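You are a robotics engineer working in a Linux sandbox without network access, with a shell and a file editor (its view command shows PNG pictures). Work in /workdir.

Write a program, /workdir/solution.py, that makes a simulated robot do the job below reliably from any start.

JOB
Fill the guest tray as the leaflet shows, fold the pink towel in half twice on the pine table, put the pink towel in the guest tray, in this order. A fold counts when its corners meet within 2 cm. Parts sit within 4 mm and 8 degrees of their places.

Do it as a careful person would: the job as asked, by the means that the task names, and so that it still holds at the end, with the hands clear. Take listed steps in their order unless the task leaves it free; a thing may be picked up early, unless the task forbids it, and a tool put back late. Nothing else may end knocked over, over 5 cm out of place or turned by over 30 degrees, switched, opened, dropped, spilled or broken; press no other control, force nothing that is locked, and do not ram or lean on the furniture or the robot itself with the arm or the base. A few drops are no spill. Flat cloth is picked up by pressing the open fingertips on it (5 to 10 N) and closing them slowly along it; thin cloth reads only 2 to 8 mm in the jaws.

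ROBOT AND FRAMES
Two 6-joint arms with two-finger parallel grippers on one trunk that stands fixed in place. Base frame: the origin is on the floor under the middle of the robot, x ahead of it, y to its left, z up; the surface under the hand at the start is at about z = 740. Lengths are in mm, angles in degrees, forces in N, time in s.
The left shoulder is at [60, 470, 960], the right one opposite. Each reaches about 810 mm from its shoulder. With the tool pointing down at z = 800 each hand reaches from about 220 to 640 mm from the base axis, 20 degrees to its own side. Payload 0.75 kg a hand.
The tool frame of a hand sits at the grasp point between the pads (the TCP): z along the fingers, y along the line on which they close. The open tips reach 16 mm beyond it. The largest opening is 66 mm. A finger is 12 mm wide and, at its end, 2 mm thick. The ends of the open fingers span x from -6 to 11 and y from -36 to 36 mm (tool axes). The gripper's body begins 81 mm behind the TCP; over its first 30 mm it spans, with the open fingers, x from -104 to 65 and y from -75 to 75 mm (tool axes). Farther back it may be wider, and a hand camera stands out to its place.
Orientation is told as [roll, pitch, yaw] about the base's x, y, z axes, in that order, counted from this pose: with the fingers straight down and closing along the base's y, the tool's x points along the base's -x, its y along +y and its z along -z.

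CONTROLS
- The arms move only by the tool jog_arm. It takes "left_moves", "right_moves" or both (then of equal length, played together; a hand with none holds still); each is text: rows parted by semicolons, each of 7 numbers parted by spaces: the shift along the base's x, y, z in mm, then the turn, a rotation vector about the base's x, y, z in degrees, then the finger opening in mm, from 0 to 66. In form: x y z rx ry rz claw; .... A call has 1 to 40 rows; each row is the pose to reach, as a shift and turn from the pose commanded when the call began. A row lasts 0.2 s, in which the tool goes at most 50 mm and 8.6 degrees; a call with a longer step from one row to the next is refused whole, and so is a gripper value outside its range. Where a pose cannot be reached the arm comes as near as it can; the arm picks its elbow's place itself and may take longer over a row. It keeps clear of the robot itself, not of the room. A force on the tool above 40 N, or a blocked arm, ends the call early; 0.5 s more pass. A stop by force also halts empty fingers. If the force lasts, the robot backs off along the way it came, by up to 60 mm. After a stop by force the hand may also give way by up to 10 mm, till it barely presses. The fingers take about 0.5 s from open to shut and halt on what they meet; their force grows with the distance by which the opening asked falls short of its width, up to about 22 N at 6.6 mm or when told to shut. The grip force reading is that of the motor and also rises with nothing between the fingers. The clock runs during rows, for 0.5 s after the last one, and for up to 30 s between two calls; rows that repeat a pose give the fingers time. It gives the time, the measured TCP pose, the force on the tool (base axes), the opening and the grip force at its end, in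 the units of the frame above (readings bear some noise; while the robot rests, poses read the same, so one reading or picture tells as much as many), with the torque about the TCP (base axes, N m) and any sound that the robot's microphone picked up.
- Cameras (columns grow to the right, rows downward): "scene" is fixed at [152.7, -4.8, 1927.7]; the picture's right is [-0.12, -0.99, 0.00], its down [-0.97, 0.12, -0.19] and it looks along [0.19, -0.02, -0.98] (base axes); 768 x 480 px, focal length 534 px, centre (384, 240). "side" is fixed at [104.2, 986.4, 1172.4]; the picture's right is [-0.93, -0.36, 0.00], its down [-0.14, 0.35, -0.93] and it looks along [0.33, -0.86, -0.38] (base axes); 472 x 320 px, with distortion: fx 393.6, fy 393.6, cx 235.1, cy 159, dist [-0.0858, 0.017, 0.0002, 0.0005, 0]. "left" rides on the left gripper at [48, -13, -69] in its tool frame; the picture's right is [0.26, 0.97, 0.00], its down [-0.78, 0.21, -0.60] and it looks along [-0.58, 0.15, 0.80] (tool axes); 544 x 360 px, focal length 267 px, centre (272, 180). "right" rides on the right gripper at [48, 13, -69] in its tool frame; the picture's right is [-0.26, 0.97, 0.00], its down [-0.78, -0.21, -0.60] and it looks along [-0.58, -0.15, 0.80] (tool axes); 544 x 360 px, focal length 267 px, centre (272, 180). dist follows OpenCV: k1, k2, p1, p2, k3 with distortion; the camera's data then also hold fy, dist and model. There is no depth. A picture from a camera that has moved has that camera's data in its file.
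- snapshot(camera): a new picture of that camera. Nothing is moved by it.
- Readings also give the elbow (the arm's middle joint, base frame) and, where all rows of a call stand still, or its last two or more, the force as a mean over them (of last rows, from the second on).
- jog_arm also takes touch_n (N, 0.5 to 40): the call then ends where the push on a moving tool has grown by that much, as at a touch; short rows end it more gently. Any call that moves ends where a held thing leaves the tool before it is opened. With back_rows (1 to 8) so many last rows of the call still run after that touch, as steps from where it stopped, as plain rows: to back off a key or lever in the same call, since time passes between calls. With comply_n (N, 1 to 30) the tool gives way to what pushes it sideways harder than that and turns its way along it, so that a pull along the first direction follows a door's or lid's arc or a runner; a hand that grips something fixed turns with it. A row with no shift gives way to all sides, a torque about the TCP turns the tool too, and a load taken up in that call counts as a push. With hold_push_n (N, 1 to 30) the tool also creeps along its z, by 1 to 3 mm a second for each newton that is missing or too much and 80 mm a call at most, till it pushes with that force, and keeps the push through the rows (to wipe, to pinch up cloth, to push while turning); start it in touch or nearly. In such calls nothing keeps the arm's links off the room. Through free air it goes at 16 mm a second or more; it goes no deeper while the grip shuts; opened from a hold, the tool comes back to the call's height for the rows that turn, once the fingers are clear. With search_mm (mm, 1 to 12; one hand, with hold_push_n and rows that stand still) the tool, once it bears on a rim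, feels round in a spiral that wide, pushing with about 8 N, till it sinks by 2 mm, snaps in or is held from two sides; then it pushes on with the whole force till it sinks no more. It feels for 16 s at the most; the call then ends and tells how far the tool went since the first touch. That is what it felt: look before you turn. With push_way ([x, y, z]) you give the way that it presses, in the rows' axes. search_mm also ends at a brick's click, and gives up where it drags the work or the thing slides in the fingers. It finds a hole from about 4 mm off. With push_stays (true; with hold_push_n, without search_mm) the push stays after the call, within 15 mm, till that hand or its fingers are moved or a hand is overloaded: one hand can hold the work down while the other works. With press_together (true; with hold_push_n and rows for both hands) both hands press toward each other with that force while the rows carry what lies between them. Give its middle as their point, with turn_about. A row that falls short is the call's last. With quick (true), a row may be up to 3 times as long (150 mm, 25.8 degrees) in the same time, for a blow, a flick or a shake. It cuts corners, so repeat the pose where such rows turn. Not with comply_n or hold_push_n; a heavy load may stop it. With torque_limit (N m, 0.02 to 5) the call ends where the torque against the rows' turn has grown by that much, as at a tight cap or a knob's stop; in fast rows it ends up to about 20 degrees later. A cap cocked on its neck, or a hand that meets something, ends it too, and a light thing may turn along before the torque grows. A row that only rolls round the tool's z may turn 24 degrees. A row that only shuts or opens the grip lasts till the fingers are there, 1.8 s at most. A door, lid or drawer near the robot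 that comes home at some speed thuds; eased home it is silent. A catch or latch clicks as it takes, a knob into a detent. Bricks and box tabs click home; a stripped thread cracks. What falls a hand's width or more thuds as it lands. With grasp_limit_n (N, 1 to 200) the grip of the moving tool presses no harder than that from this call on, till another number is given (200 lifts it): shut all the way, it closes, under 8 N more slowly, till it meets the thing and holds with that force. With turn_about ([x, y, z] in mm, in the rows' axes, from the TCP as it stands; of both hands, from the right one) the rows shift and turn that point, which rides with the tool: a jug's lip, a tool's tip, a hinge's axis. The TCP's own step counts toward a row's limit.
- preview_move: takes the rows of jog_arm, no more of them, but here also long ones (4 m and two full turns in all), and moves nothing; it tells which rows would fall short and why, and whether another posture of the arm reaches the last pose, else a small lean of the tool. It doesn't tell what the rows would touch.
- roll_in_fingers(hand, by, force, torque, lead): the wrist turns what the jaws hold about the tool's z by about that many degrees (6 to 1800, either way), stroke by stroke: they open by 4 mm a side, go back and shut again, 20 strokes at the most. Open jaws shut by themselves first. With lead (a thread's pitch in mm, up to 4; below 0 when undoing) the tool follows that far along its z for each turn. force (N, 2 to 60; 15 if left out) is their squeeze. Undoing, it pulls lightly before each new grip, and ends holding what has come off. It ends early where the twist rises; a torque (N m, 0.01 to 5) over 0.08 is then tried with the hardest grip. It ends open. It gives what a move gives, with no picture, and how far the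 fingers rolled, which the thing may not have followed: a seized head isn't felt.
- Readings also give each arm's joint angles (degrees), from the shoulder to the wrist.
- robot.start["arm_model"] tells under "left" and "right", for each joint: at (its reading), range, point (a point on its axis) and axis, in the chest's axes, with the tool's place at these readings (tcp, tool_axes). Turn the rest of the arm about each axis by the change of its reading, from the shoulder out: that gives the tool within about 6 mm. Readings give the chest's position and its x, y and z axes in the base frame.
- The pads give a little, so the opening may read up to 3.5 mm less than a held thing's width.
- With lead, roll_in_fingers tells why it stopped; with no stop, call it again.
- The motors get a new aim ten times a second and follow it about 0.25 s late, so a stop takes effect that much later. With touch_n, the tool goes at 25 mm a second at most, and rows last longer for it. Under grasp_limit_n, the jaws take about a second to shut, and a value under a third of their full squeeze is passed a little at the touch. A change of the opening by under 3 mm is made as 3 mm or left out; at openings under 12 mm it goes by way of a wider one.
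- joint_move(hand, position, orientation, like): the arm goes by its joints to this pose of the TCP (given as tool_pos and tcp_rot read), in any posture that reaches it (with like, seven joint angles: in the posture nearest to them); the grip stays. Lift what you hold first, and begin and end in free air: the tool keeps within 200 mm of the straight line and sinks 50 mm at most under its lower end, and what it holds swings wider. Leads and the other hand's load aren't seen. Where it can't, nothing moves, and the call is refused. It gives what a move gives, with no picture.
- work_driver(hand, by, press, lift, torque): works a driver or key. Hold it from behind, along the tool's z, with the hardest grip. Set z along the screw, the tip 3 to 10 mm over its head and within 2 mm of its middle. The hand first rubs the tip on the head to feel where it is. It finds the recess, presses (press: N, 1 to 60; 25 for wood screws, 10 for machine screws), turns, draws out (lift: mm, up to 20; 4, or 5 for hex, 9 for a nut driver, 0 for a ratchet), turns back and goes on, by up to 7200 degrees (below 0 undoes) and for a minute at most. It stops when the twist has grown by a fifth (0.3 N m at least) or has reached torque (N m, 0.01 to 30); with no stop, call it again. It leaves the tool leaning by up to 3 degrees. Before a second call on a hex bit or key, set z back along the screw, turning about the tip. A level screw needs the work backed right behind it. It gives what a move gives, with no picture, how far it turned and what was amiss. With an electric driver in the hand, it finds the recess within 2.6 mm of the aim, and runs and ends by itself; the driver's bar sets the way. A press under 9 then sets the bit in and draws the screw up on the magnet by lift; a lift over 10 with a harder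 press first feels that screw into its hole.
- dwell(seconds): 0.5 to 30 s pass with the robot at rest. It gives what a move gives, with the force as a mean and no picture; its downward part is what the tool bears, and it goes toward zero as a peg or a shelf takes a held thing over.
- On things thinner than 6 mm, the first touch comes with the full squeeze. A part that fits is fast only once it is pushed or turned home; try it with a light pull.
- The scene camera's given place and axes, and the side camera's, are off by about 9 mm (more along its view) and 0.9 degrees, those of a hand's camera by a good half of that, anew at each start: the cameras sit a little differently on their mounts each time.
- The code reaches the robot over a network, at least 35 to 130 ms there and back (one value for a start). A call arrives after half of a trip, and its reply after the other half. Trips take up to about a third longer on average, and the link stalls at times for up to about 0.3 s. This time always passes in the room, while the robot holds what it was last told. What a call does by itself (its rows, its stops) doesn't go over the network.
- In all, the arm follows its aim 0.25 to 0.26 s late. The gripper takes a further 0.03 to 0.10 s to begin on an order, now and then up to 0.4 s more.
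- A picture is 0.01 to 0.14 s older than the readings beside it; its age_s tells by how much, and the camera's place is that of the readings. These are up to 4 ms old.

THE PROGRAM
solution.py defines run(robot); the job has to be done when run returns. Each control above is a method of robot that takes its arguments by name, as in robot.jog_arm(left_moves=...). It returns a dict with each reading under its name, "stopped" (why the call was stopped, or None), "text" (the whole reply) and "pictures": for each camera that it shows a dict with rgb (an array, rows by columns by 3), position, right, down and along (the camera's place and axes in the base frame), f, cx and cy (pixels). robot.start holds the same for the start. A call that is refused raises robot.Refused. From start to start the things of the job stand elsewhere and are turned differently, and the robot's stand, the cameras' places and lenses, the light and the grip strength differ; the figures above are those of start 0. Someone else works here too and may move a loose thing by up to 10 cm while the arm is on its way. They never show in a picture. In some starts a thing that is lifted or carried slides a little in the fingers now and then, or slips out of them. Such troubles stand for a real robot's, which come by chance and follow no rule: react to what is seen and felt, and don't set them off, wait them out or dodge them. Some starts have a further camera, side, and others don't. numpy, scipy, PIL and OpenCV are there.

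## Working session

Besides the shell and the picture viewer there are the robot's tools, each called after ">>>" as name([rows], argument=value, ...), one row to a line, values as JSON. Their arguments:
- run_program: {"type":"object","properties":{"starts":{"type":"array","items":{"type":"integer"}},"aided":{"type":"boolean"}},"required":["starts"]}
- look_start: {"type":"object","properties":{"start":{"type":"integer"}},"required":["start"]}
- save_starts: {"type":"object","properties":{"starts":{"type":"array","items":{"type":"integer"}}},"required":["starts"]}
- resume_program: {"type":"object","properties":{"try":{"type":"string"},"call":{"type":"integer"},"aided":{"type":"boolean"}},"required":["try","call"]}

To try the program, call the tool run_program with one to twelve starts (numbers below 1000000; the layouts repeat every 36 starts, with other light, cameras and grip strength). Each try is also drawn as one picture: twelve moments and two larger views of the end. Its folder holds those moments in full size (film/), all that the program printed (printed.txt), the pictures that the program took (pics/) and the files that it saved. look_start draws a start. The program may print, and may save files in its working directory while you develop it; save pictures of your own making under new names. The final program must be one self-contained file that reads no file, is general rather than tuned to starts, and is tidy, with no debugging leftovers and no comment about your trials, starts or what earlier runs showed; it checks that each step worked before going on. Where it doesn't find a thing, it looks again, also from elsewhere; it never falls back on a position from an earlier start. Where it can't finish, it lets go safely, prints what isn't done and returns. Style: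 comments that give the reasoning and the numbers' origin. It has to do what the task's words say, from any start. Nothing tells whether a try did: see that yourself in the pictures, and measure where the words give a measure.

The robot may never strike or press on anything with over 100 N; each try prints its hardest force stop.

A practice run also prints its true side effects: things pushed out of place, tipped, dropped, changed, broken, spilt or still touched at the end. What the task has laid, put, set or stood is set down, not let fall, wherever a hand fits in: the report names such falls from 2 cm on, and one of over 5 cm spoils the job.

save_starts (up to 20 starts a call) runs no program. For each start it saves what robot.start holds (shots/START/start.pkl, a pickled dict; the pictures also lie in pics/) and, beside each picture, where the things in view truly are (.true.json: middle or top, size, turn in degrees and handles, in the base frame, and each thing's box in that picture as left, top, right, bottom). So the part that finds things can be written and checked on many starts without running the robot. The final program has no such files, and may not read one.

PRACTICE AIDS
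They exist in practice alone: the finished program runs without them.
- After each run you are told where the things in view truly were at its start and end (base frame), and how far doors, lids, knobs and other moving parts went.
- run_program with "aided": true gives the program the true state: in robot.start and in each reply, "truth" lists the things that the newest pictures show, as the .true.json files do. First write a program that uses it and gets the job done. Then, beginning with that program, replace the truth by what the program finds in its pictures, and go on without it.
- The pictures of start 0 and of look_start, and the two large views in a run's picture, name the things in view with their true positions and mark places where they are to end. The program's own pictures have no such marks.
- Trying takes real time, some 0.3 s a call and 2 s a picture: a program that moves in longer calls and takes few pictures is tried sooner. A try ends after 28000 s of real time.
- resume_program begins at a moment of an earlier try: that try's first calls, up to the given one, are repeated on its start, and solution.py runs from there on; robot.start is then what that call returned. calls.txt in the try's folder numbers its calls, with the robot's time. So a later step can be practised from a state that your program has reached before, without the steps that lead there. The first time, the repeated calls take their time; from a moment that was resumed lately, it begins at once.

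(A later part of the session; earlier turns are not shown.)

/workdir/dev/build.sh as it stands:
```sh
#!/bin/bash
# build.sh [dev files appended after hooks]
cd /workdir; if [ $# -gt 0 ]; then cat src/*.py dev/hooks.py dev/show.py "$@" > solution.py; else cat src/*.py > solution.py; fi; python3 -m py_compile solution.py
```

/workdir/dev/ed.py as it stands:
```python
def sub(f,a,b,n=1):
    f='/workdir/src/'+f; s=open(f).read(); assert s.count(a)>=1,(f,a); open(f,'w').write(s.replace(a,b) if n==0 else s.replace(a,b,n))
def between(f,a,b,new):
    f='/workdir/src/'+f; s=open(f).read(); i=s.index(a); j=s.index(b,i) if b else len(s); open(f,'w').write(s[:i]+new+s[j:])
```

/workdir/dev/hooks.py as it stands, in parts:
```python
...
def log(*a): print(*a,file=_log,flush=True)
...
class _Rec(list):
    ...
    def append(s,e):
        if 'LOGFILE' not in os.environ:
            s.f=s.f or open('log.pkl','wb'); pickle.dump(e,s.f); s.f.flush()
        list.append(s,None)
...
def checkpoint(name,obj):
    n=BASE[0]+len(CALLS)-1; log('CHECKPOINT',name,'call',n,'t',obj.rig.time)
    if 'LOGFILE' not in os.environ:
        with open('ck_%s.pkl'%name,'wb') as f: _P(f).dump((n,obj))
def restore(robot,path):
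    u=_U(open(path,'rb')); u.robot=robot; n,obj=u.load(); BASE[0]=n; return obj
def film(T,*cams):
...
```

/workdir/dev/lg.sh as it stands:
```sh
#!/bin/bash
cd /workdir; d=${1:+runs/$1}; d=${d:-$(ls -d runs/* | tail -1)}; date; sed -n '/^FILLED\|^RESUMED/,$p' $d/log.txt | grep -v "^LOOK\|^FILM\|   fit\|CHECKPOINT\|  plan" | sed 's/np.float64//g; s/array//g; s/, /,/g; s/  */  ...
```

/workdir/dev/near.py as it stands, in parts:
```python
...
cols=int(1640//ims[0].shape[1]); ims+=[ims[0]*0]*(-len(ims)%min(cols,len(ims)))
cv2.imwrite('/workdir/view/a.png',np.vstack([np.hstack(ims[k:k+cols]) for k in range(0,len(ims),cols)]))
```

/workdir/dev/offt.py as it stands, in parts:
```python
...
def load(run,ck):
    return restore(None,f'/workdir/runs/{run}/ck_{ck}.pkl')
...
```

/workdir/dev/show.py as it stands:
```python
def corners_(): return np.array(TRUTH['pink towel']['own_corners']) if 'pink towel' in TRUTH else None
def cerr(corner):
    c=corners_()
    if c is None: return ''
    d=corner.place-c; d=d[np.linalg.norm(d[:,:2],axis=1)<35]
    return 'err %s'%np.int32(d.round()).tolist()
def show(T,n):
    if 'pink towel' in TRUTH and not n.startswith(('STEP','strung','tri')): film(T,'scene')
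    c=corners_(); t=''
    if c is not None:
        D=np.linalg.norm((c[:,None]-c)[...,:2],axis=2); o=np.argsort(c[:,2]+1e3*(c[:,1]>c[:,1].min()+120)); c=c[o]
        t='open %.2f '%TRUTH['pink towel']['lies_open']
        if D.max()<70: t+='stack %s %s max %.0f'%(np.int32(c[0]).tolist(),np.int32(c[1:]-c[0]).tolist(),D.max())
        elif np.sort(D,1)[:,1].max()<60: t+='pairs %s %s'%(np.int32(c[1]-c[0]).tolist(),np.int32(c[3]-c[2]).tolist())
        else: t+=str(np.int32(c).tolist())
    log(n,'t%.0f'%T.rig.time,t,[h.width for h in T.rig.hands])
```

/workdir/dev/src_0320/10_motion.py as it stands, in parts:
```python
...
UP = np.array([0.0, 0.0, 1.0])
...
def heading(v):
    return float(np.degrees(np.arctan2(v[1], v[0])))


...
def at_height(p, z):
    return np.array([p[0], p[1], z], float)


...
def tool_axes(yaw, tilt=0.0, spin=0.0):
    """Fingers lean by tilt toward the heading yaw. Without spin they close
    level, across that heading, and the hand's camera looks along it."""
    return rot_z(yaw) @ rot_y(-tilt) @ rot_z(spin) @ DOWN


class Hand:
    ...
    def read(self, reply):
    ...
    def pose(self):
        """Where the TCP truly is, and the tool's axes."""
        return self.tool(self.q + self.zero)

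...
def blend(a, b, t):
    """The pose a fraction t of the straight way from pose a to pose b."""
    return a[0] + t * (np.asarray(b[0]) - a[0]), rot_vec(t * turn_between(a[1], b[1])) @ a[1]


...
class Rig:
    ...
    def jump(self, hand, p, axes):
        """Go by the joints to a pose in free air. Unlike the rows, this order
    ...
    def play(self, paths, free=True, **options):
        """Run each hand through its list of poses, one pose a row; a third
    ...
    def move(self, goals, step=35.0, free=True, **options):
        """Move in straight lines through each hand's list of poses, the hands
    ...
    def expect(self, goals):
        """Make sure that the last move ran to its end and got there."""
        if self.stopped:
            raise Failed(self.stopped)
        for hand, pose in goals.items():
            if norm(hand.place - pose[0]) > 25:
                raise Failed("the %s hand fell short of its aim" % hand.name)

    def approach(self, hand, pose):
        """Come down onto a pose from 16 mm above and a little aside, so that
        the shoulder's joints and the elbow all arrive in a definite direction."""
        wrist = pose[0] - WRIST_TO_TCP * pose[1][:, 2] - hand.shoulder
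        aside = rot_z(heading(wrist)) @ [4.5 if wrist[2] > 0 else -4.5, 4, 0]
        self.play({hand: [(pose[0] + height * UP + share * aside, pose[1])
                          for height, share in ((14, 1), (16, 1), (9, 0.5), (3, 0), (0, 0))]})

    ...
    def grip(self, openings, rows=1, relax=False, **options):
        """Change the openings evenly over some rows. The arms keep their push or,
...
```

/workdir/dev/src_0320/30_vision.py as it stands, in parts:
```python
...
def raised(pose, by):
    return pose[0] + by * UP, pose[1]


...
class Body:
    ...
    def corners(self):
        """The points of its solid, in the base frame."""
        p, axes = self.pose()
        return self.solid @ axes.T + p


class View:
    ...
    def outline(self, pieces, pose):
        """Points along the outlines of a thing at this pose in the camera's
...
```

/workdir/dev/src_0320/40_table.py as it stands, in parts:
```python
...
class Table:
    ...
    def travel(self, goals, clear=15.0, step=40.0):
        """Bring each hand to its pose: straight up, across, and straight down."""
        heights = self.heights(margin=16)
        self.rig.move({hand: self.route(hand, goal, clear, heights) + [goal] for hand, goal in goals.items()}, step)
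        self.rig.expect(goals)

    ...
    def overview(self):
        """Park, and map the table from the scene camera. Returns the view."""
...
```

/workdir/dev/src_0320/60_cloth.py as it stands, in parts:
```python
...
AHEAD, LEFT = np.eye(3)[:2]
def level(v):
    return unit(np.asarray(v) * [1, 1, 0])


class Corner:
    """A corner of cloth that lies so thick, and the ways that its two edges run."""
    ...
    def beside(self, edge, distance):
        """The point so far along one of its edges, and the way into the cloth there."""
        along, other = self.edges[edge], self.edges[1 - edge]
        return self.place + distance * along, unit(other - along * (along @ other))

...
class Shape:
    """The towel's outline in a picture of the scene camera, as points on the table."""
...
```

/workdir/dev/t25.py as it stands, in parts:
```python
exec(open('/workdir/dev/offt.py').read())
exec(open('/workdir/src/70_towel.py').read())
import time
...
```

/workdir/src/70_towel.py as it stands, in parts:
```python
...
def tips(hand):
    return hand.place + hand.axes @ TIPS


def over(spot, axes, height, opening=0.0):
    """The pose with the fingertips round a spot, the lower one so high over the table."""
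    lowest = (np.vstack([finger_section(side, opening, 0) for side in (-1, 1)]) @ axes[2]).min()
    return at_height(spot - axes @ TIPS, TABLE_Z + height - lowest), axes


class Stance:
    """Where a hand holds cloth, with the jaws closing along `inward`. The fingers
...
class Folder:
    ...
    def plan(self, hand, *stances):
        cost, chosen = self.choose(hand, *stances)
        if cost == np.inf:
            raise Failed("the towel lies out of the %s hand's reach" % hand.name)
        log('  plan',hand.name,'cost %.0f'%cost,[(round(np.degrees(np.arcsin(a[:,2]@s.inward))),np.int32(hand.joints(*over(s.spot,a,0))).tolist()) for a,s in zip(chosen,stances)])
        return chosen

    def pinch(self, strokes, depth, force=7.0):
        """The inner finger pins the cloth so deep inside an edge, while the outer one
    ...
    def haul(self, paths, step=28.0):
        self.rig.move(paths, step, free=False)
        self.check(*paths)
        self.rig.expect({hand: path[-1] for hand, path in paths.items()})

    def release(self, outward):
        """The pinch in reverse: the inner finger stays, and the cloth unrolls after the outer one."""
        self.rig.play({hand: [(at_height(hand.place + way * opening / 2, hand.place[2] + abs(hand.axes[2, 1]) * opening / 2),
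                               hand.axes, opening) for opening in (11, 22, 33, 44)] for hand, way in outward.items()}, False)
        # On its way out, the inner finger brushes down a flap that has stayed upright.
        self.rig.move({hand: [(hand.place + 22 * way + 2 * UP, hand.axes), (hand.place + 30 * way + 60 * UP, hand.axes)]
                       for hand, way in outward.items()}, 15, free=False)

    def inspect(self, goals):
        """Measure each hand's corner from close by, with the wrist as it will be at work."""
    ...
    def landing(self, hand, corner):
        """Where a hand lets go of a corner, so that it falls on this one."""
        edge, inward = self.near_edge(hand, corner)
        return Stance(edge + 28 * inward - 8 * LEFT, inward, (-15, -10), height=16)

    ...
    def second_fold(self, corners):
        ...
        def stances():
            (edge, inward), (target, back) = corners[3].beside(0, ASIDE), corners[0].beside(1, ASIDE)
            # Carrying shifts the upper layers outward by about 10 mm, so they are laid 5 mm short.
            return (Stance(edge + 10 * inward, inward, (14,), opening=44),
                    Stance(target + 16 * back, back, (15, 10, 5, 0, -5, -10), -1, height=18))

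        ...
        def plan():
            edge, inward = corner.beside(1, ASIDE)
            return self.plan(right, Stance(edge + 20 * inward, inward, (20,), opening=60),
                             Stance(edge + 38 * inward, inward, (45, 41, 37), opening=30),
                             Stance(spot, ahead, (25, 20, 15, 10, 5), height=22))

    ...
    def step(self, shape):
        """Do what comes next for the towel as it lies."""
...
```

```bash
cd /workdir; python3 dev/ts.py 045
```

```text
== 0 !the soap dish has slipped filled 442
#86 f0 a0.28 [-,5,-,-] 7.4 s358 5.9 s471 7.8 Tl[384 165]T 11.6
#90 f0 a0.58 [2,2,1,4] 3.2 s467 STOP !stopped in row 7 (right hand): the for
#92 f0 a0.46 [-,-,-,-] 3.2 s353 6.5 s406 3.0 s471 4.0 Tl[324 168]F Tl[329 164]T 8.6
#98 f0 a0.89 [2,2,1,3] i2 i2 6.1/5.5 halfTT
#106 f1 a0.52 [5,0,1,1] pairs[4,-1,5][-1,-21,13] i2 i2 9.5
#110 f2 a0.27 [4,4,5,2] stack[323,-6,743][[-8,0,5],[-5,-2,12],[-2,6,31]]max9 i2 14.1
DONE t857 open 0.26 stack [303,-221,748] [[7,11,5],[-15,-5,6],[-8,-1,22]] max 27 [44.1,27.6]
== 2 filled 464
#88 f0 a0.27 [-,4,-,-] 6.5 s356 2.9 s474 2.9 Tl[381 223]T 3.4
#92 f0 a0.84 [3,2,2,2] i2 i2 4.4/6.7 halfTT
#100 f1 a0.52 [6,1,1,7] pairs[-6,-4,4][-7,-13,5] i2 i2 9.7
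#104 f2 a0.27 [7,3,3,1] stack[331,-12,743][[-7,-5,5],[-10,-12,16],[0,0,24]]max16 i2 9.2
DONE t682 open 0.27 [[489,-205,748],[308,-218,748],[287,-215,750],[299,-220,761]] [44.1,25.2]
== 5 filled 402
#84 f0 a0.29 [-,8,-,-] 4.5 s321 4.5 s388 2.4 s425 3.1 s445 !no two opposite corners of the towel w
#89 f0 a0.55 [-,-,-,-] STOP !stopped in row 10 (left hand): the for
#90 f0 a0.55 [-,-,-,-] 2.4 s428 2.8 s425 4.9 s471 4.5 Tl[392  38]Fr[344 187]T 5.2
#95 f0 a0.81 [5,5,-,-] 8.4 s452 4.5 Tl[361 190]T 3.8
#98 f0 a1.04 [6,5,5,3] i2 i2 4.9/4.9 halfTT
#106 f1 a0.52 [5,5,2,6] pairs[-5,0,4][-7,-15,4] i2 i2 4.5
#110 f2 a0.27 [6,8,2,1] stack[333,-11,743][[-6,-1,6],[0,-20,6],[12,-12,27]]max21 i2 9.4
DONE t861 open 0.27 stack [369,-162,748] [[-29,-3,1],[-3,5,6],[-26,-14,21]] max 30 [43.8,26.9]
== 7 !the soap dish has slipped !the guest soap has slipped !the tumbler has slipped filled 470
#94 f0 a0.29 [-,-,8,-] 8.4 s331 3.4 s487 3.0 Tl[388 223]T 8.4
#98 f0 a0.80 [2,3,3,4] i2 i2 STOP !stopped in row 9 (right hand): the for
#101 f0 a0.79 [3,1,3,4] i2 i2 7.6/7.6 halfTT
#109 f1 a0.54 [5,2,1,4] pairs[6,-2,6][-6,-19,7] i2 i2 8.0
#113 f2 a0.28 [3,7,1,3] stack[336,-20,743][[3,-2,5],[-3,-13,9],[3,-1,19]]max13 i2 8.7
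DONE t708 open 0.27 stack [314,-110,748] [[-25,-1,1],[-1,-6,6],[-17,-9,16]] max 25 [43.7,26.2]
== 10 !the soap dish has slipped !no way was found to take it to the tra !no way was found to take it to the tra !no way was found to take it to the tra !no way was found to take it to the tra !no way was found to take it to the tra !no way was found to take it to the tra !no way was found to take it to the tra !no way was found to take it to the tra !no way was found to take it to the tra !no way was found to take it to the tra !no way was found to take it to the tra !the soap dish is not in its place: no 
== 13 !the guest soap has been moved filled 468
#101 f0 a0.28 [7,-,-,8] 6.8 s346 3.1 s454 3.1 Tl[383 225]T 5.9
#105 f0 a0.81 [2,3,3,4] i2 i2 5.7/4.4 halfTT
#113 f1 a0.52 [5,2,1,5] pairs[-3,-1,5][-6,-14,10] i2 i2 7.5
#117 f2 a0.27 [6,2,1,5] stack[331,-14,743][[-7,-3,5],[-5,-16,8],[1,-5,20]]max17 i2 STOP 13.2
#123 f3 a0.29 [5,3,2,4] 17.2 !the towel had to be fetched
#124 f0 a0.20 [-,6,-,-] 0.0 !the left hand has lost the towel
#125 f0 a0.20 [-,7,-,3] 7.5 s412 2.9 s490 3.3 Tl[381 243]T 6.8
#129 f0 a0.84 [3,1,2,5] i2 i2 4.6/5.5 halfTT
#137 f1 a0.52 [5,1,0,6] pairs[-3,-3,11][-7,-16,4] i2 i2 9.9
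#141 f2 a0.27 [4,1,2,2] stack[320,-19,743][[-3,-4,7],[-3,-12,13],[3,-3,22]]max12 i2 STOP 18.5
#147 f3 a0.29 [0,2,-,4] 8.1 !the towel had to be fetched
#148 f0 a0.19 [-,-,7,-] pairs[-5,43,5][-36,-37,9] 0.0 !the left hand has lost the towel
#149 f0 a0.20 [-,12,7,5] pairs[0,43,1][33,48,8] 8.1 s316 3.3 s457 5.5 Tl[389 158]T 4.8
#153 f0 a0.78 [3,2,5,5] i2 i2 5.9/8.4 halfTT
#161 f1 a0.53 [7,1,1,1] pairs[-1,-1,6][7,-8,14] i2 i2 11.7
#165 f2 a0.27 [10,1,0,3] stack[323,-24,743][[-4,-2,5],[9,-20,5],[-1,-4,20]]max22 i2 11.0
DONE t1236 open 0.27 [[373,-260,748],[332,-271,748],[535,-242,755],[347,-260,755]] [43.8,24.9] !no way was found to take it to the tra !no way was found to take it to the tra !no way was found to take it to the tra !no way was found to take it to the tra !no way was found to take it to the tra !no way was found to take it to the tra !no way was found to take it to the tra !no way was found to take it to the tra !no way was found to take it to the tra !no way was found to take it to the tra !no way was found to take it to the tra !no way was found to take it to the tra !the soap dish is not in its place: no 
== 17 !the soap dish is not where it was filled 433
#90 f0 a0.28 [-,-,8,5] 7.5 s329 3.5 s456 STOP !stopped in row 9 (right hand): the for
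#93 f0 a0.57 [-,-,6,-] 6.6 s381 4.4 s377 6.6 s450 2.6 Tl[396  58]Tr[355 228]T 6.6
#98 f0 a0.58 [4,6,-,-] 7.3 s400 7.0 s485 6.6 Tl[350 232]T 6.4
#102 f0 a0.83 [4,3,3,4] i2 i2 5.9/2.9 halfTT
#110 f1 a0.52 [5,3,2,7] pairs[-6,0,4][-4,-10,8] i2 i2 7.3
#114 f2 a0.27 [2,6,3,3] stack[324,-12,743][[-8,-2,4],[-5,-13,12],[0,-3,21]]max14 i2 STOP 18.0
DONE t852 open 0.26 [[351,-264,748],[408,-317,748],[505,-249,752],[353,-264,754]] [43.6,24.9]
== 20 filled 446
#83 f0 a0.27 [-,6,-,7] 6.2 s363 6.2 s442 4.5 s398 9.1 s423 2.9 !no two opposite corners of the towel w
#88 f0 a0.51 [4,-,7,-] 3.0 s454 2.6 Tl[417  34]Fr[368 204]T 2.9
#91 f0 a0.75 [2,3,3,-] 6.2 !the left hand has lost the towel
#92 f0 a0.75 [2,3,3,-] 8.2 s439 2.9 s470 7.2 Tl[431  27]Fr[381 189]T 6.6
#96 f0 a0.84 [2,2,1,2] i2 i2 4.3/6.2 halfTT
#104 f1 a0.52 [4,1,3,10] pairs[-3,-4,5][-9,-17,3] i2 i2 7.4
#108 f2 a0.27 [6,2,5,3] stack[334,-12,743][[-5,-5,5],[0,-20,13],[13,-9,24]]max20 i2 8.6
DONE t896 open 0.27 [[340,-164,748],[512,-148,748],[372,-161,749],[347,-175,763]] [44.2,25.0]
== 23 !the guest soap has been moved filled 451
#86 f0 a0.26 [6,-,-,3] 7.1 s321 4.8 s479 4.4 Tl[383 219]T 5.3
#90 f0 a0.82 [3,1,1,2] i2 i2 4.2/4.6 halfTT
#98 f1 a0.52 [4,2,0,8] pairs[-2,-5,6][-9,-19,6] i2 i2 7.5
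#102 f2 a0.27 [6,3,3,1] stack[321,-5,743][[-2,-5,5],[-3,-18,16],[7,-7,21]]max18 i2 8.3
DONE t667 open 0.26 stack [311,-164,748] [[-27,-8,1],[0,-1,5],[-16,-9,28]] max 28 [44.0,24.7]
== 26 filled 436
#86 f0 a0.28 [12,-,-,4] 7.2 s299 7.2 s436 3.6 s458 4.8 Tl[387 213]T 3.6
#91 f0 a0.83 [3,3,3,3] i2 i2 6.0/4.4 halfTT
#99 f1 a0.52 [6,2,2,-] pairs[2,-4,5][-13,-21,4] 6.4 s423 2.4 s497 3.6 Tl[456  13]Fr[388 185]T 8.0
#103 f0 a1.03 [2,3,3,3] i2 i2 6.4/6.4 halfTT
#111 f1 a0.52 [5,1,1,3] pairs[1,-6,7][-1,-14,6] i2 i2 7.2
#115 f2 a0.27 [3,2,1,2] stack[325,-17,743][[0,-7,5],[-4,-15,18],[11,1,28]]max22 i2 17.2
DONE t817 open 0.27 stack [354,-157,748] [[-28,-13,0],[-26,-22,15],[-39,-10,18]] max 40 [44.0,26.4]
== 31 filled 472
#91 f0 a0.27 [-,-,-,1] 6.1 s319 6.8 s402 11.0 s413 2.5 s479 5.0 Tl[343 165]F Tl[349 155]F !the towel has not opened
#98 f0 a0.45 [-,3,-,-] 7.6 s460 6.5 Tl[359 112]F Tl[359 119]F !the towel has not opened
#102 f0 a0.43 [-,0,-,-] 3.8 s458 3.1 Tr[318 190]T Tl[443  39]Fr[318 193]T !the towel has not opened
#106 f0 a0.47 [-,9,-,-] 3.2 s478 3.6 Tr[365 197]T 3.1
#109 f0 a0.47 [7,12,6,-] 2.9 s416 6.1 s427 4.0 s489 3.8 Tl[456  31]Fr[343 149]F Tl[454  28]Fr[349 162]F !the towel has not opened
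#115 f0 a0.37 [-,-,-,-] 4.1 s367 6.5 s423 6.8 s390 4.7 s407 5.2 !no two opposite corners of the towel w
#120 f0 a0.51 [-,-,-,-] 4.3 s440 4.9 s453 6.5 Tl[417  34]Fr[386 199]F Tl[418  36]Fr[382 195]F !the towel has not opened
#125 f0 a0.65 [5,-,-,3] 7.7 s439 4.5 s459 7.4 Tl[373 222]T 4.3 CRASH
== 34 !the tumbler does not go into its seat !the tumbler does not go into its seat !the tumbler does not go into its seat !the tumbler has been moved !the tumbler does not go into its seat !the tumbler does not go into its seat filled 882
#209 f0 a0.28 [-,-,-,5] 6.4 s304 7.4 s359 2.4 s480 4.6 Tl[365 165]F Tl[356 247]T 5.9
#215 f0 a0.78 [3,4,2,4] i2 i2 6.7/4.6 halfTT
#223 f1 a0.53 [2,1,2,1] pairs[6,0,9][-4,-17,7] i2 i2 9.3
#227 f2 a0.28 [2,4,3,3] stack[331,-9,743][[3,-1,6],[-1,-13,13],[7,-3,18]]max13 i2 8.6
DONE t1138 open 0.26 stack [321,-205,748] [[-28,0,4],[0,-3,5],[-22,-10,14]] max 28 [44.0,26.1]
```

```bash
cd /workdir; for s in 0 2 5 7 17 20 23 26 34; do echo == $s; dev/lg.sh 045_start$s | sed -n '/^STEP folds 2/,$p' | grep "^STEP\|^scooped\|^hanging\|^laid\|^DONE\|closed\|STOP" | sed 's/ open [0-9.]*//; s/folds.*\] t/t/; s/ t[0-9]*//; s/\[4[34].[0-9],\([0-9.]*\)\]$/w\1/' | cut -c1-100; done
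```

```text
== 0
STEP stack [323,-6,743] [[-8,0,5],[-5,-2,12],[-2,6,31]] max 9 w43.5
 closed [(14.1,37,15)]
scooped stack [336,-4,750] [[-13,-1,2],[-10,-3,11],[-19,13,37]] max 23 w13.9
hanging stack [496,-234,991] [[0,-24,6],[2,-3,13],[17,8,36]] max 36 w9.1
laid stack [313,-242,748] [[-3,19,9],[-15,6,26],[0,16,51]] max 19 w9.3
DONE stack [303,-221,748] [[7,11,5],[-15,-5,6],[-8,-1,22]] max 27 w27.6
== 2
STEP stack [331,-12,743] [[-7,-5,5],[-10,-12,16],[0,0,24]] max 16 w44.5
 closed [(9.2,37,16)]
scooped stack [338,-12,752] [[-6,-2,5],[-8,-8,8],[-7,7,40]] max 15 w8.4
hanging stack [529,-200,813] [[-11,-23,188],[-26,-28,195],[-8,-28,212]] max 38 w6.9
laid [[489,-205,748],[320,-218,770],[302,-223,777],[319,-225,797]] w7.1
DONE [[489,-205,748],[308,-218,748],[287,-215,750],[299,-220,761]] w25.2
== 5
STEP stack [333,-11,743] [[-6,-1,6],[0,-20,6],[12,-12,27]] max 21 w44.1
 closed [(9.4,34,14)]
scooped stack [328,-16,754] [[-5,-1,7],[6,-14,7],[19,2,47]] max 24 w9.1
hanging stack [566,-167,991] [[2,4,5],[-6,-5,5],[15,-16,41]] max 24 w8.8
laid stack [368,-164,748] [[-1,4,11],[-20,-12,20],[8,-17,54]] max 28 w8.8
DONE stack [369,-162,748] [[-29,-3,1],[-3,5,6],[-26,-14,21]] max 30 w26.9
== 7
STEP stack [336,-20,743] [[3,-2,5],[-3,-13,9],[3,-1,19]] max 13 w44.5
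 closed [(8.7,35,15)]
scooped stack [336,-20,752] [[5,-16,10],[4,1,12],[4,5,41]] max 21 w8.4
hanging stack [504,-118,988] [[-6,-3,5],[8,-2,5],[30,-3,43]] max 36 w8.0
laid stack [314,-113,754] [[-21,-11,6],[1,-5,7],[27,-15,52]] max 48 w8.0
DONE stack [314,-110,748] [[-25,-1,1],[-1,-6,6],[-17,-9,16]] max 25 w26.2
== 17
STEP stack [324,-12,743] [[-8,-2,4],[-5,-13,12],[0,-3,21]] max 14 w44.4
STOP stopped in row 1 (right hand):he force on the tool passed its limit at 40 N (the readings are f
 closed [(18.0,40,7)]
scooped stack [325,-6,743] [[-7,-2,4],[-7,-13,11],[-5,-6,26]] max 15 w18.3
hanging stack [562,-250,828] [[-11,-22,163],[4,-18,187],[32,-23,198]] max 43 w6.8
laid [[407,-317,747],[505,-249,753],[363,-265,783],[385,-271,798]] w6.8
DONE [[351,-264,748],[408,-317,748],[505,-249,752],[353,-264,754]] w24.9
== 20
STEP stack [334,-12,743] [[-5,-5,5],[0,-20,13],[13,-9,24]] max 20 w43.8
 closed [(8.6,37,15)]
scooped stack [336,-15,748] [[11,-16,8],[-6,-3,11],[11,-5,43]] max 21 w8.3
hanging stack [525,-163,826] [[36,-4,169],[24,-22,170],[41,-23,202]] max 47 w6.9
laid [[512,-148,748],[369,-167,761],[350,-178,766],[367,-182,799]] w6.9
DONE [[340,-164,748],[512,-148,748],[372,-161,749],[347,-175,763]] w25.0
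== 23
STEP stack [321,-5,743] [[-2,-5,5],[-3,-18,16],[7,-7,21]] max 18 w43.5
 closed [(8.3,38,13)]
scooped stack [325,-10,745] [[-2,-5,6],[2,-18,11],[0,-1,38]] max 18 w8.0
hanging stack [493,-184,981] [[10,6,1],[-3,2,17],[23,9,37]] max 27 w7.5
laid stack [312,-165,752] [[0,-2,6],[-25,-13,14],[-6,-9,35]] max 28 w6.6
DONE stack [311,-164,748] [[-27,-8,1],[0,-1,5],[-16,-9,28]] max 28 w24.7
== 26
STEP stack [325,-17,743] [[0,-7,5],[-4,-15,18],[11,1,28]] max 22 w44.4
 closed [(17.2,37,12)]
scooped stack [329,-19,743] [[-2,-4,10],[-2,-13,15],[4,3,40]] max 17 w16.8
hanging stack [554,-184,985] [[-6,-14,0],[-10,-13,4],[12,1,41]] max 26 w8.4
laid stack [364,-178,750] [[-10,-13,0],[-18,-15,8],[-1,-6,45]] max 23 w8.4
DONE stack [354,-157,748] [[-28,-13,0],[-26,-22,15],[-39,-10,18]] max 40 w26.4
== 34
STEP stack [331,-9,743] [[3,-1,6],[-1,-13,13],[7,-3,18]] max 13 w44.2
 closed [(8.6,37,14)]
scooped stack [331,-9,748] [[7,-15,8],[3,0,10],[9,-3,49]] max 17 w8.5
hanging stack [499,-225,982] [[15,8,8],[-5,1,15],[11,-2,42]] max 21 w8.2
laid stack [322,-207,756] [[-23,-9,6],[0,-3,7],[-10,-17,43]] max 25 w8.0
DONE stack [321,-205,748] [[-28,0,4],[0,-3,5],[-22,-10,14]] max 28 w26.1
```

```bash
cd /workdir; cat > /tmp/e.py <<'E'
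exec(open('/workdir/dev/ed.py').read())
f='70_towel.py'
sub(f,"16 * back","25 * back")
sub(f,"edge + 28 * inward - 8 * LEFT","edge + 26 * inward - 5 * LEFT")
E
python3 /tmp/e.py
cat > dev/sc.py <<'E'
i_=lambda v:np.int32(np.round(v)).tolist()
ORDER=[]
def stack():
    c=corners_()
    if not ORDER: ORDER.extend(np.argsort(c[:,2]))
    c=c[ORDER]; return '%s %s'%(i_(c[0]-[0,0,740]),i_(c[1:]-c[0]))
def cycle(F,lean=50,W=66,depth=30,amp=10,adv=2.0,push=3,aside=55,laylean=15,lat=8):
    T,rig=F.table,F.rig; R=rig.right
    shape=Shape(T.overview()); c=shape.corners(24)[0]
    if c is None:
        p=corners_(); c=Corner(at_height([p[:,0].min()-3,p[:,1].min()-3],740),[LEFT,AHEAD],24)
    log('TRIAL',dict(lean=lean,W=W,depth=depth,amp=amp,adv=adv,push=push),stack())
    edge,inward=c.beside(1,aside); side=np.cross(UP,inward)
    off=W/2*np.cos(np.radians(lean))
    axes,laying=F.plan(R,Stance(edge+off*inward,inward,(lean,lean-3,lean-6),opening=W),Stance(edge+depth*inward,inward,(laylean,),height=22))
    F.mishaps=1
    try: F.inspect({R:(c,tool_axes(heading(inward)+90*np.sign(heading(axes[:,1])-heading(inward)))if 0 else laying)})
    except Failed: pass
    edge,inward=c.beside(1,aside)
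    ds=np.arange(-10,depth+.1,adv); k=np.arange(len(ds))[::-1]*lat
    sway=amp*2/np.pi*np.arcsin(np.sin(np.pi/2*k/max(amp,1e-3)))
    P=[(*over(edge+(d+off)*inward+s*side,axes,1,W),W) for d,s in zip(ds,sway)]
    T.travel({R:(*raised(P[0],45),W)},20); rig.approach(R,raised(P[0],3))
    rig.play({R:P[:1]*4+P},False,hold_push_n=push,push_way=[0,0,-1]); rig.expect({})
    t=tips(R)-off*inward-edge; film(T,'right'); a=stack()
    rig.grip({R:0},5); w=R.width; film(T,'right'); rig.jump(R,*raised(R.pose(),30))
    log('  in',i_([t@inward,t@side,(tips(R))[2]-770]),a,'w',w,R.width)
    start=tips(R); spot=at_height(edge+(depth+0)*inward,740)
    F.haul({R:[over(start+30*inward,laying,120),over(start+110*inward,laying,250),over(spot+205*inward,laying,255)]},20)
    film(T,'right'); h=stack()
    F.haul({R:[over(spot+al*inward,laying,z) for al,z in ((200,205),(50,70),(0,35),(0,17))]},20); w=R.width
    rig.grip({R:R.width+18},2)
    rig.move({R:[(R.place-25*inward+22*UP,R.axes),(R.place-30*inward+80*UP,R.axes)]},10); film(T,'scene')
    log('  hang',h,'w',w,'->',stack())
E
cat > dev/exp22.py <<'E'
@guarded
def run(robot):
    F=restore(robot,'/workdir/runs/032_start29/ck_flat.pkl'); T=F.table; T.side=False; log('RESUMED 0'); F.folds=0
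    for F.rounds in range(2):
        shape=Shape(T.overview()); F.centre=shape.outline.mean(0); F.step(shape)
    T.overview(); checkpoint('packet',F)
    for k in (dict(),dict(),dict(amp=0,adv=5)): cycle(F,**k)
E
dev/build.sh dev/sc.py dev/exp22.py
```

```text
(no output)
```

>>> resume_program(try="032_start29", call=434, aided=true)

```text
start 29: the program ran to its end; ended at 686 s after 1 calls; force stops 0; side effects: none; picture: runs/046_start29/film.png
truly, at the start (base frame, mm): soap dish middle [442.0, 399.0, 750.0], turned -50.0 degrees; guest soap middle [653.0, 260.0, 752.0], turned 67.0 degrees; tumbler middle [552.0, 171.0, 784.0], turned 143.0 degrees; guest lotion middle [301.0, 148.0, 780.0], turned 109.0 degrees; guest shampoo middle [532.0, 280.0, 780.0], turned 28.0 degrees; pink towel middle [470.0, 4.0, 760.0], its own corners [[352.0, 36.0, 743.0], [432.0, -59.0, 743.0], [567.0, -128.0, 744.0], [370.0, 14.0, 764.0]], 28% lying open; pine table top [615.0, -100.0, 740.0], turned -90.0 degrees; guest tray top [445.0, -338.0, 745.0], turned -90.0 degrees
truly, at the end (base frame, mm): soap dish middle [367.0, -481.0, 755.0], turned 90.0 degrees; guest soap middle [365.0, -483.0, 761.0], turned 90.0 degrees; tumbler middle [536.0, -481.0, 789.0], turned 16.0 degrees; guest lotion middle [459.0, -460.0, 784.0], turned -36.0 degrees; guest shampoo middle [458.0, -503.0, 784.0], turned -71.0 degrees; pink towel middle [444.0, 221.0, 743.0], its own corners [[569.0, 1.0, 743.0], [293.0, 11.0, 743.0], [324.0, 445.0, 743.0], [597.0, 430.0, 745.0]], 100% lying open; pine table top [615.0, -100.0, 740.0], turned -90.0 degrees; guest tray top [445.0, -338.0, 745.0], turned -90.0 degrees; guest tray middle [445.0, -385.0, 752.0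], turned -90.0 degrees
CRASH AttributeError("'Folder' object has no attribute 'mishaps'")
```

```bash
cd /workdir; dev/lg.sh | grep -v "inspect\|hover\|sides\|RESUMED\|^half\|landed\|closed\|pinched"; d=$(ls -d runs/* | tail -1); grep "plan \|CHECKP" $d/log.txt | tail -3; cat > dev/hp.py <<'E'
# hp.py RUNDIR cam first [scale]: hand pictures from index first on -> view/a.png
import pickle,cv2,numpy as np,sys
R=[];f=open('/workdir/%s/log.pkl'%sys.argv[1],'rb')
while True:
    try:R.append(pickle.load(f))
    except EOFError:break
s=float(sys.argv[4]) if len(sys.argv)>4 else .7
ims=[cv2.putText(cv2.resize(r['pic']['rgb'][:300,60:484],None,fx=s,fy=s),str(n),(2,12),0,.45,(0,0,255)) for n,r in enumerate(R) if r['cam']==sys.argv[2] and n>=int(sys.argv[3])]
c=4; ims+=[ims[0]*0]*(-len(ims)%c)
cv2.imwrite('/workdir/view/a.png',np.vstack([np.hstack(ims[k:k+c]) for k in range(0,len(ims),c)])[...,::-1])
E
python3 dev/hp.py $d right 12 .9
```

```text
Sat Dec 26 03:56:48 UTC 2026
STEP folds 0 area 1.04 [3,3,3,5] t685 open 1.00 [[569,1,743],[293,11,743],[324,445,743],[597,430,745]] [27.4,26.7]
Traceback (most recent call last):
 File "solution.py",line 2134,in run
 try: main(Recorder(robot))
 ~~~~^^^^^^^^^^^^^^^^^
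 File "solution.py",line 2218,in run
 shape=Shape(T.overview()); F.centre=shape.outline.mean(0); F.step(shape)
 ~~~~~~^^^^^^^
 File "solution.py",line 2034,in step
 if self.mishaps > 2: # as it lies,it is no use trying again
 ^^^^^^^^^^^^
AttributeError: 'Folder' object has no attribute 'mishaps'
Traceback (most recent call last):
  File "/workdir/dev/hp.py", line 9, in <module>
    c=4; ims+=[ims[0]*0]*(-len(ims)%c)
               ~~~^^^
IndexError: list index out of range
```

View /workdir/view/a.png

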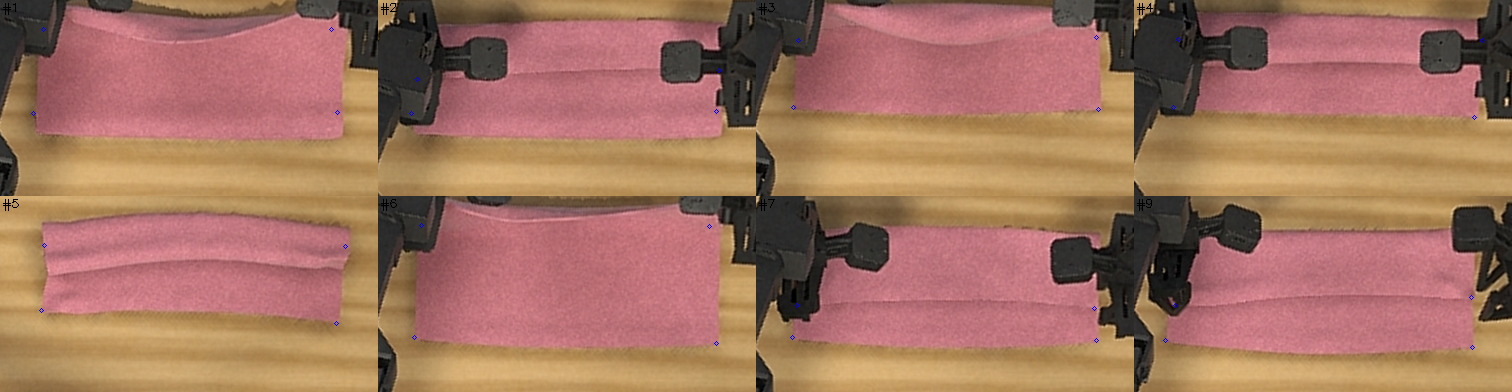

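```bash
cd /workdir; sed -i 's/F.folds=0$/F.folds=F.mishaps=0/' dev/exp22.py dev/exp18.py; dev/build.sh dev/sc.py dev/exp22.py
```

```text
(no output)
```

>>> resume_program(try="032_start29", call=434, aided=true)

```text
start 29: the program ran to its end; ended at 873 s after 91 calls; force stops 0; side effects: guest towel is still touched; picture: runs/047_start29/film.png
truly, at the start (base frame, mm): soap dish middle [442.0, 399.0, 750.0], turned -50.0 degrees; guest soap middle [653.0, 260.0, 752.0], turned 67.0 degrees; tumbler middle [552.0, 171.0, 784.0], turned 143.0 degrees; guest lotion middle [301.0, 148.0, 780.0], turned 109.0 degrees; guest shampoo middle [532.0, 280.0, 780.0], turned 28.0 degrees; pink towel middle [470.0, 4.0, 760.0], its own corners [[352.0, 36.0, 743.0], [432.0, -59.0, 743.0], [567.0, -128.0, 744.0], [370.0, 14.0, 764.0]], 28% lying open; pine table top [615.0, -100.0, 740.0], turned -90.0 degrees; guest tray top [445.0, -338.0, 745.0], turned -90.0 degrees
truly, at the end (base frame, mm): soap dish middle [367.0, -481.0, 755.0], turned 90.0 degrees; guest soap middle [365.0, -483.0, 761.0], turned 90.0 degrees; tumbler middle [536.0, -481.0, 789.0], turned 16.0 degrees; guest lotion middle [459.0, -460.0, 784.0], turned -36.0 degrees; guest shampoo middle [458.0, -503.0, 784.0], turned -71.0 degrees; pink towel middle [361.0, 32.0, 773.0], its own corners [[289.0, -71.0, 743.0], [331.0, -52.0, 854.0], [344.0, -44.0, 873.0], [338.0, -24.0, 870.0]], 27% lying open; pine table top [615.0, -100.0, 740.0], turned -90.0 degrees; guest tray top [445.0, -338.0, 745.0], turned -90.0 degrees; guest tray middle [445.0, -385.0, 752.0], turned -90.0 degrees
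```

```bash
cd /workdir; dev/lg.sh | grep -v "inspect\|hover\|sides\|RESUMED\|^half\|landed\|closed\|pinched"; d=$(ls -d runs/* | tail -1); grep "plan \|CHECKP" $d/log.txt | tail -4; python3 dev/hp.py $d right 12 .9
```

```text
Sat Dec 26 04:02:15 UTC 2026
STEP folds 0 area 1.04 [3,3,3,5] t685 open 1.00 [[569,1,743],[293,11,743],[324,445,743],[597,430,745]] [27.4,26.7]
STEP folds 1 area 0.52 [6,2,1,10] t725 open 0.52 pairs [5,-1,7] [-8,-14,3] [43.9,43.6]
TRIAL {'lean': 50,'W': 66,'depth': 30,'amp': 10,'adv': 2.0,'push': 3} [323,0,3] [[-7,-2,5],[1,-8,13],[8,2,21]]
 in [31,0,-8] [324,12,3] [[-8,-3,5],[-2,-7,14],[4,2,21]] w 8.2 8.2
 hang [329,223,234] [[-14,5,1],[-13,2,28],[-5,14,37]] w 6.8 -> [298,11,3] [[16,-19,4],[25,-27,11],[27,-11,20]]
TRIAL {'lean': 50,'W': 66,'depth': 30,'amp': 10,'adv': 2.0,'push': 3} [298,11,3] [[16,-19,4],[25,-27,11],[27,-11,20]]
 in [30,-1,-4] [300,13,3] [[16,-10,7],[22,-19,25],[24,-3,40]] w 8.5 8.4
 hang [305,227,231] [[12,-1,11],[9,-35,41],[10,-23,43]] w 8.4 -> [304,-18,3] [[18,-21,0],[27,-20,9],[21,-2,19]]
TRIAL {'lean': 50,'W': 66,'depth': 30,'amp': 0,'adv': 5,'push': 3} [304,-18,3] [[18,-21,0],[27,-20,9],[21,-2,19]]
 in [28,3,0] [302,-15,7] [[21,-11,-4],[23,-18,21],[19,1,28]] w 9.6 9.6
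 hang [271,191,235] [[17,1,1],[9,-22,37],[11,2,40]] w 9.3 -> [289,-71,3] [[42,19,111],[55,27,130],[49,47,126]]
CHECKPOINT packet call 475 t 753.6
  plan right cost 7 [(47, [46, 47, 93, 87, 30, -30]), (15, [54, 52, 67, 11, 48, 46])]
  plan right cost 9 [(44, [48, 44, 98, 87, 27, -29]), (15, [55, 48, 74, 11, 44, 48])]
  plan right cost 10 [(44, [45, 42, 101, 88, 29, -33]), (15, [53, 46, 79, 13, 42, 45])]
```

View /workdir/view/a.png

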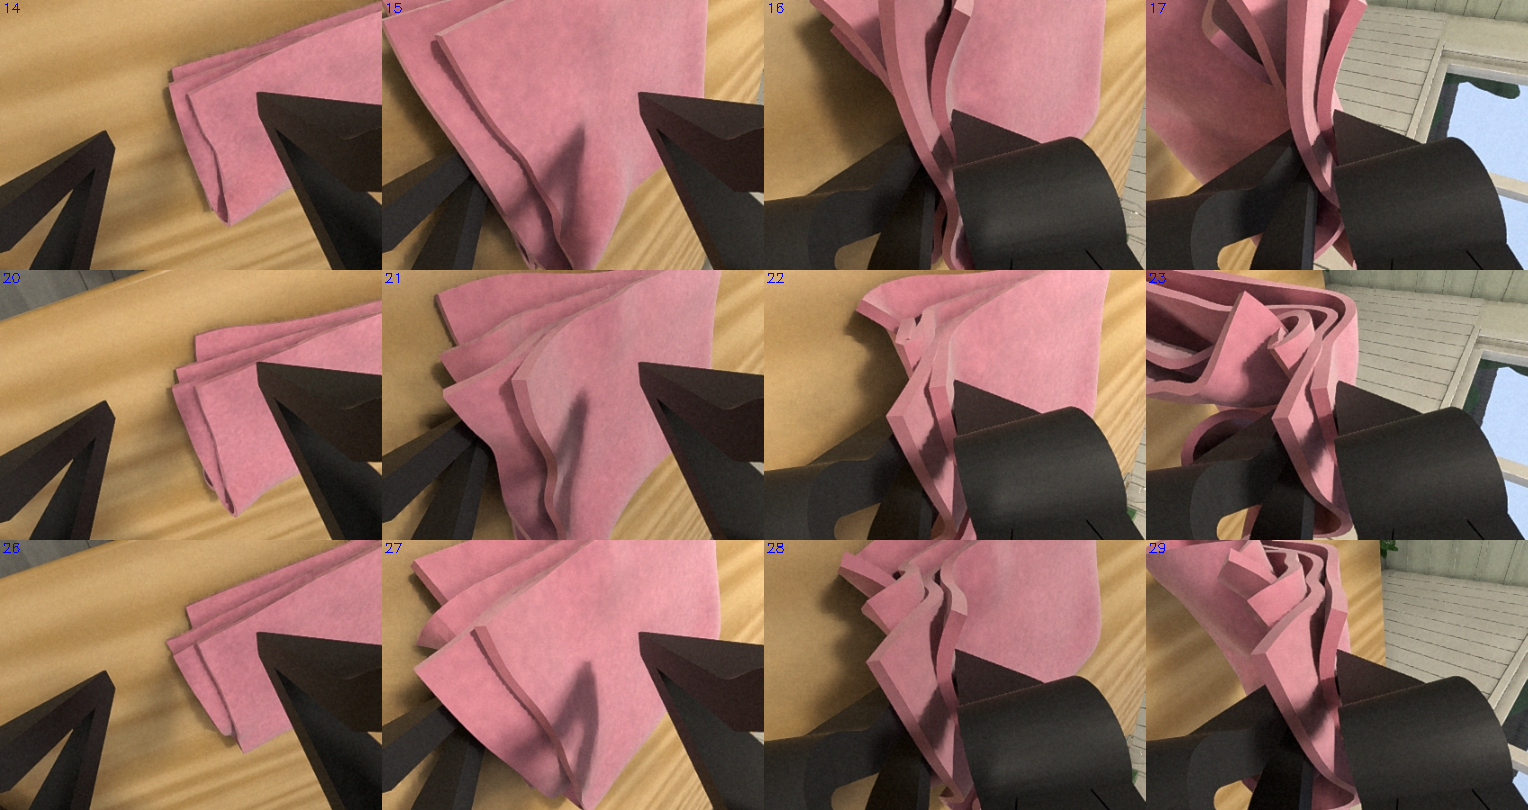

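```bash
cd /workdir
cat >> dev/sc.py <<'E'
def cycle2(F,pin=32,W=56,end=40,dz=20,force=5,laylean=15,brisk=True,h=20):
    T,rig=F.table,F.rig; H=rig.left
    shape=Shape(T.overview()); o=shape.outline; box=cv2.boxPoints(cv2.minAreaRect(np.float32(o[:,:2]))); box=np.array([at_height(p,740) for p in box]); box=box[np.argsort(box[:,1])]
    edge=box[2:].mean(0); inward=level(box[:2].mean(0)-edge); edge=edge+2*inward
    log('TRIAL',dict(pin=pin,W=W,end=end,dz=dz,laylean=laylean,brisk=brisk),stack(),'fold',i_(edge))
    l0=np.degrees(np.arcsin(dz/W))
    first,last,laying=F.plan(H,Stance(edge+5*inward,inward,(l0,),opening=W),Stance(edge+20*inward,inward,(end,),opening=30),Stance(edge+pin*inward,inward,(laylean,),height=22))
    stroke=[blend((edge,first),(edge,last),t)[1] for t in np.linspace(0,1,7)**1.5]
    F.pinch({H:(edge,inward,[(a,dz/abs(a[2,1])) for a in stroke])},pin,force); film(T,'left')
    start=tips(H); spot=at_height(start,740); w0=H.width
    F.haul({H:[over(start+30*inward,laying,120),over(start+110*inward,laying,240),over(spot+190*inward,laying,245)]},20)
    rig.robot.dwell(seconds=1); film(T,'left'); hg=stack()
    if brisk:
        rig.play({H:[over(spot+al*inward,laying,z) for al,z in ((135,200),(80,150),(40,110),(15,80))]},False,quick=True)
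        F.haul({H:[over(spot+al*inward,laying,z) for al,z in ((-10,45),(-15,h))]},20)
    else: F.haul({H:[over(spot+al*inward,laying,z) for al,z in ((185,215),(30,70),(-10,40),(-15,h))]},20)
    w=H.width; ld=stack()
    F.release({H:-inward}); film(T,'scene')
    log('  hang',hg,'w',w0,w,'\n  laid',ld,'->',stack())
E
cat > dev/exp23.py <<'E'
@guarded
def run(robot):
    F=restore(robot,'/workdir/runs/047_start29/ck_packet.pkl'); T=F.table; T.side=False; log('RESUMED 0')
    for k in (dict(),dict(),dict(pin=42,W=62)): cycle2(F,**k)
E
dev/build.sh dev/sc.py dev/exp23.py
```

```text
(no output)
```

>>> resume_program(try="047_start29", call=475, aided=true)

```text
start 29: the program ran to its end; ended at 838 s after 47 calls; force stops 0; side effects: none; picture: runs/048_start29/film.png
truly, at the start (base frame, mm): soap dish middle [442.0, 399.0, 750.0], turned -50.0 degrees; guest soap middle [653.0, 260.0, 752.0], turned 67.0 degrees; tumbler middle [552.0, 171.0, 784.0], turned 143.0 degrees; guest lotion middle [301.0, 148.0, 780.0], turned 109.0 degrees; guest shampoo middle [532.0, 280.0, 780.0], turned 28.0 degrees; pink towel middle [470.0, 4.0, 760.0], its own corners [[352.0, 36.0, 743.0], [432.0, -59.0, 743.0], [567.0, -128.0, 744.0], [370.0, 14.0, 764.0]], 28% lying open; pine table top [615.0, -100.0, 740.0], turned -90.0 degrees; guest tray top [445.0, -338.0, 745.0], turned -90.0 degrees
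truly, at the end (base frame, mm): soap dish middle [367.0, -481.0, 755.0], turned 90.0 degrees; guest soap middle [365.0, -483.0, 761.0], turned 90.0 degrees; tumbler middle [536.0, -481.0, 789.0], turned 16.0 degrees; guest lotion middle [459.0, -460.0, 784.0], turned -36.0 degrees; guest shampoo middle [458.0, -503.0, 784.0], turned -71.0 degrees; pink towel middle [367.0, 167.0, 753.0], its own corners [[288.0, 73.0, 743.0], [298.0, 63.0, 747.0], [318.0, 54.0, 755.0], [307.0, 73.0, 764.0]], 28% lying open; pine table top [615.0, -100.0, 740.0], turned -90.0 degrees; guest tray top [445.0, -338.0, 745.0], turned -90.0 degrees; guest tray middle [445.0, -385.0, 752.0], turned -90.0 degrees
```

```bash
cd /workdir; dev/lg.sh | grep -v "inspect\|hover\|sides\|RESUMED\|^half\|landed\|pinched"; d=$(ls -d runs/* | tail -1); python3 dev/hp.py $d left 0 .7
```

```text
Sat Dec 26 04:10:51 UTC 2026
TRIAL {'pin': 32,'W': 56,'end': 40,'dz': 20,'laylean': 15,'brisk': True} [323,0,3] [[-7,-2,5],[1,-8,13],[8,2,21]] fold [392,210,740]
 closed [(8.4,20,10)]
 hang [312,15,33] [[9,-8,0],[28,-26,1],[12,-33,29]] w 7.9 7.9 
 laid [310,25,3] [[8,-10,3],[26,-21,11],[13,-3,21]] -> [310,25,3] [[8,-10,3],[26,-21,11],[13,-4,21]]
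TRIAL {'pin': 32,'W': 56,'end': 40,'dz': 20,'laylean': 15,'brisk': True} [310,25,3] [[8,-10,3],[26,-21,11],[13,-4,21]] fold [377,233,740]
 closed [(8.5,20,11)]
 hang [307,36,41] [[7,-11,0],[28,-29,-2],[15,-35,22]] w 8.2 8.2 
 laid [298,55,3] [[8,-11,3],[28,-21,11],[15,-3,21]] -> [298,55,3] [[8,-12,3],[28,-21,11],[15,-3,21]]
TRIAL {'pin': 42,'W': 62,'end': 40,'dz': 20,'laylean': 15,'brisk': True} [298,55,3] [[8,-12,3],[28,-21,11],[15,-3,21]] fold [370,263,740]
 closed [(9.8,31,8)]
 hang [300,61,42] [[9,-12,0],[28,-32,-1],[17,-39,21]] w 9.2 9.2 
 laid [288,73,3] [[11,-10,4],[30,-19,12],[19,1,21]] -> [288,73,3] [[10,-10,4],[30,-19,12],[19,0,21]]
```

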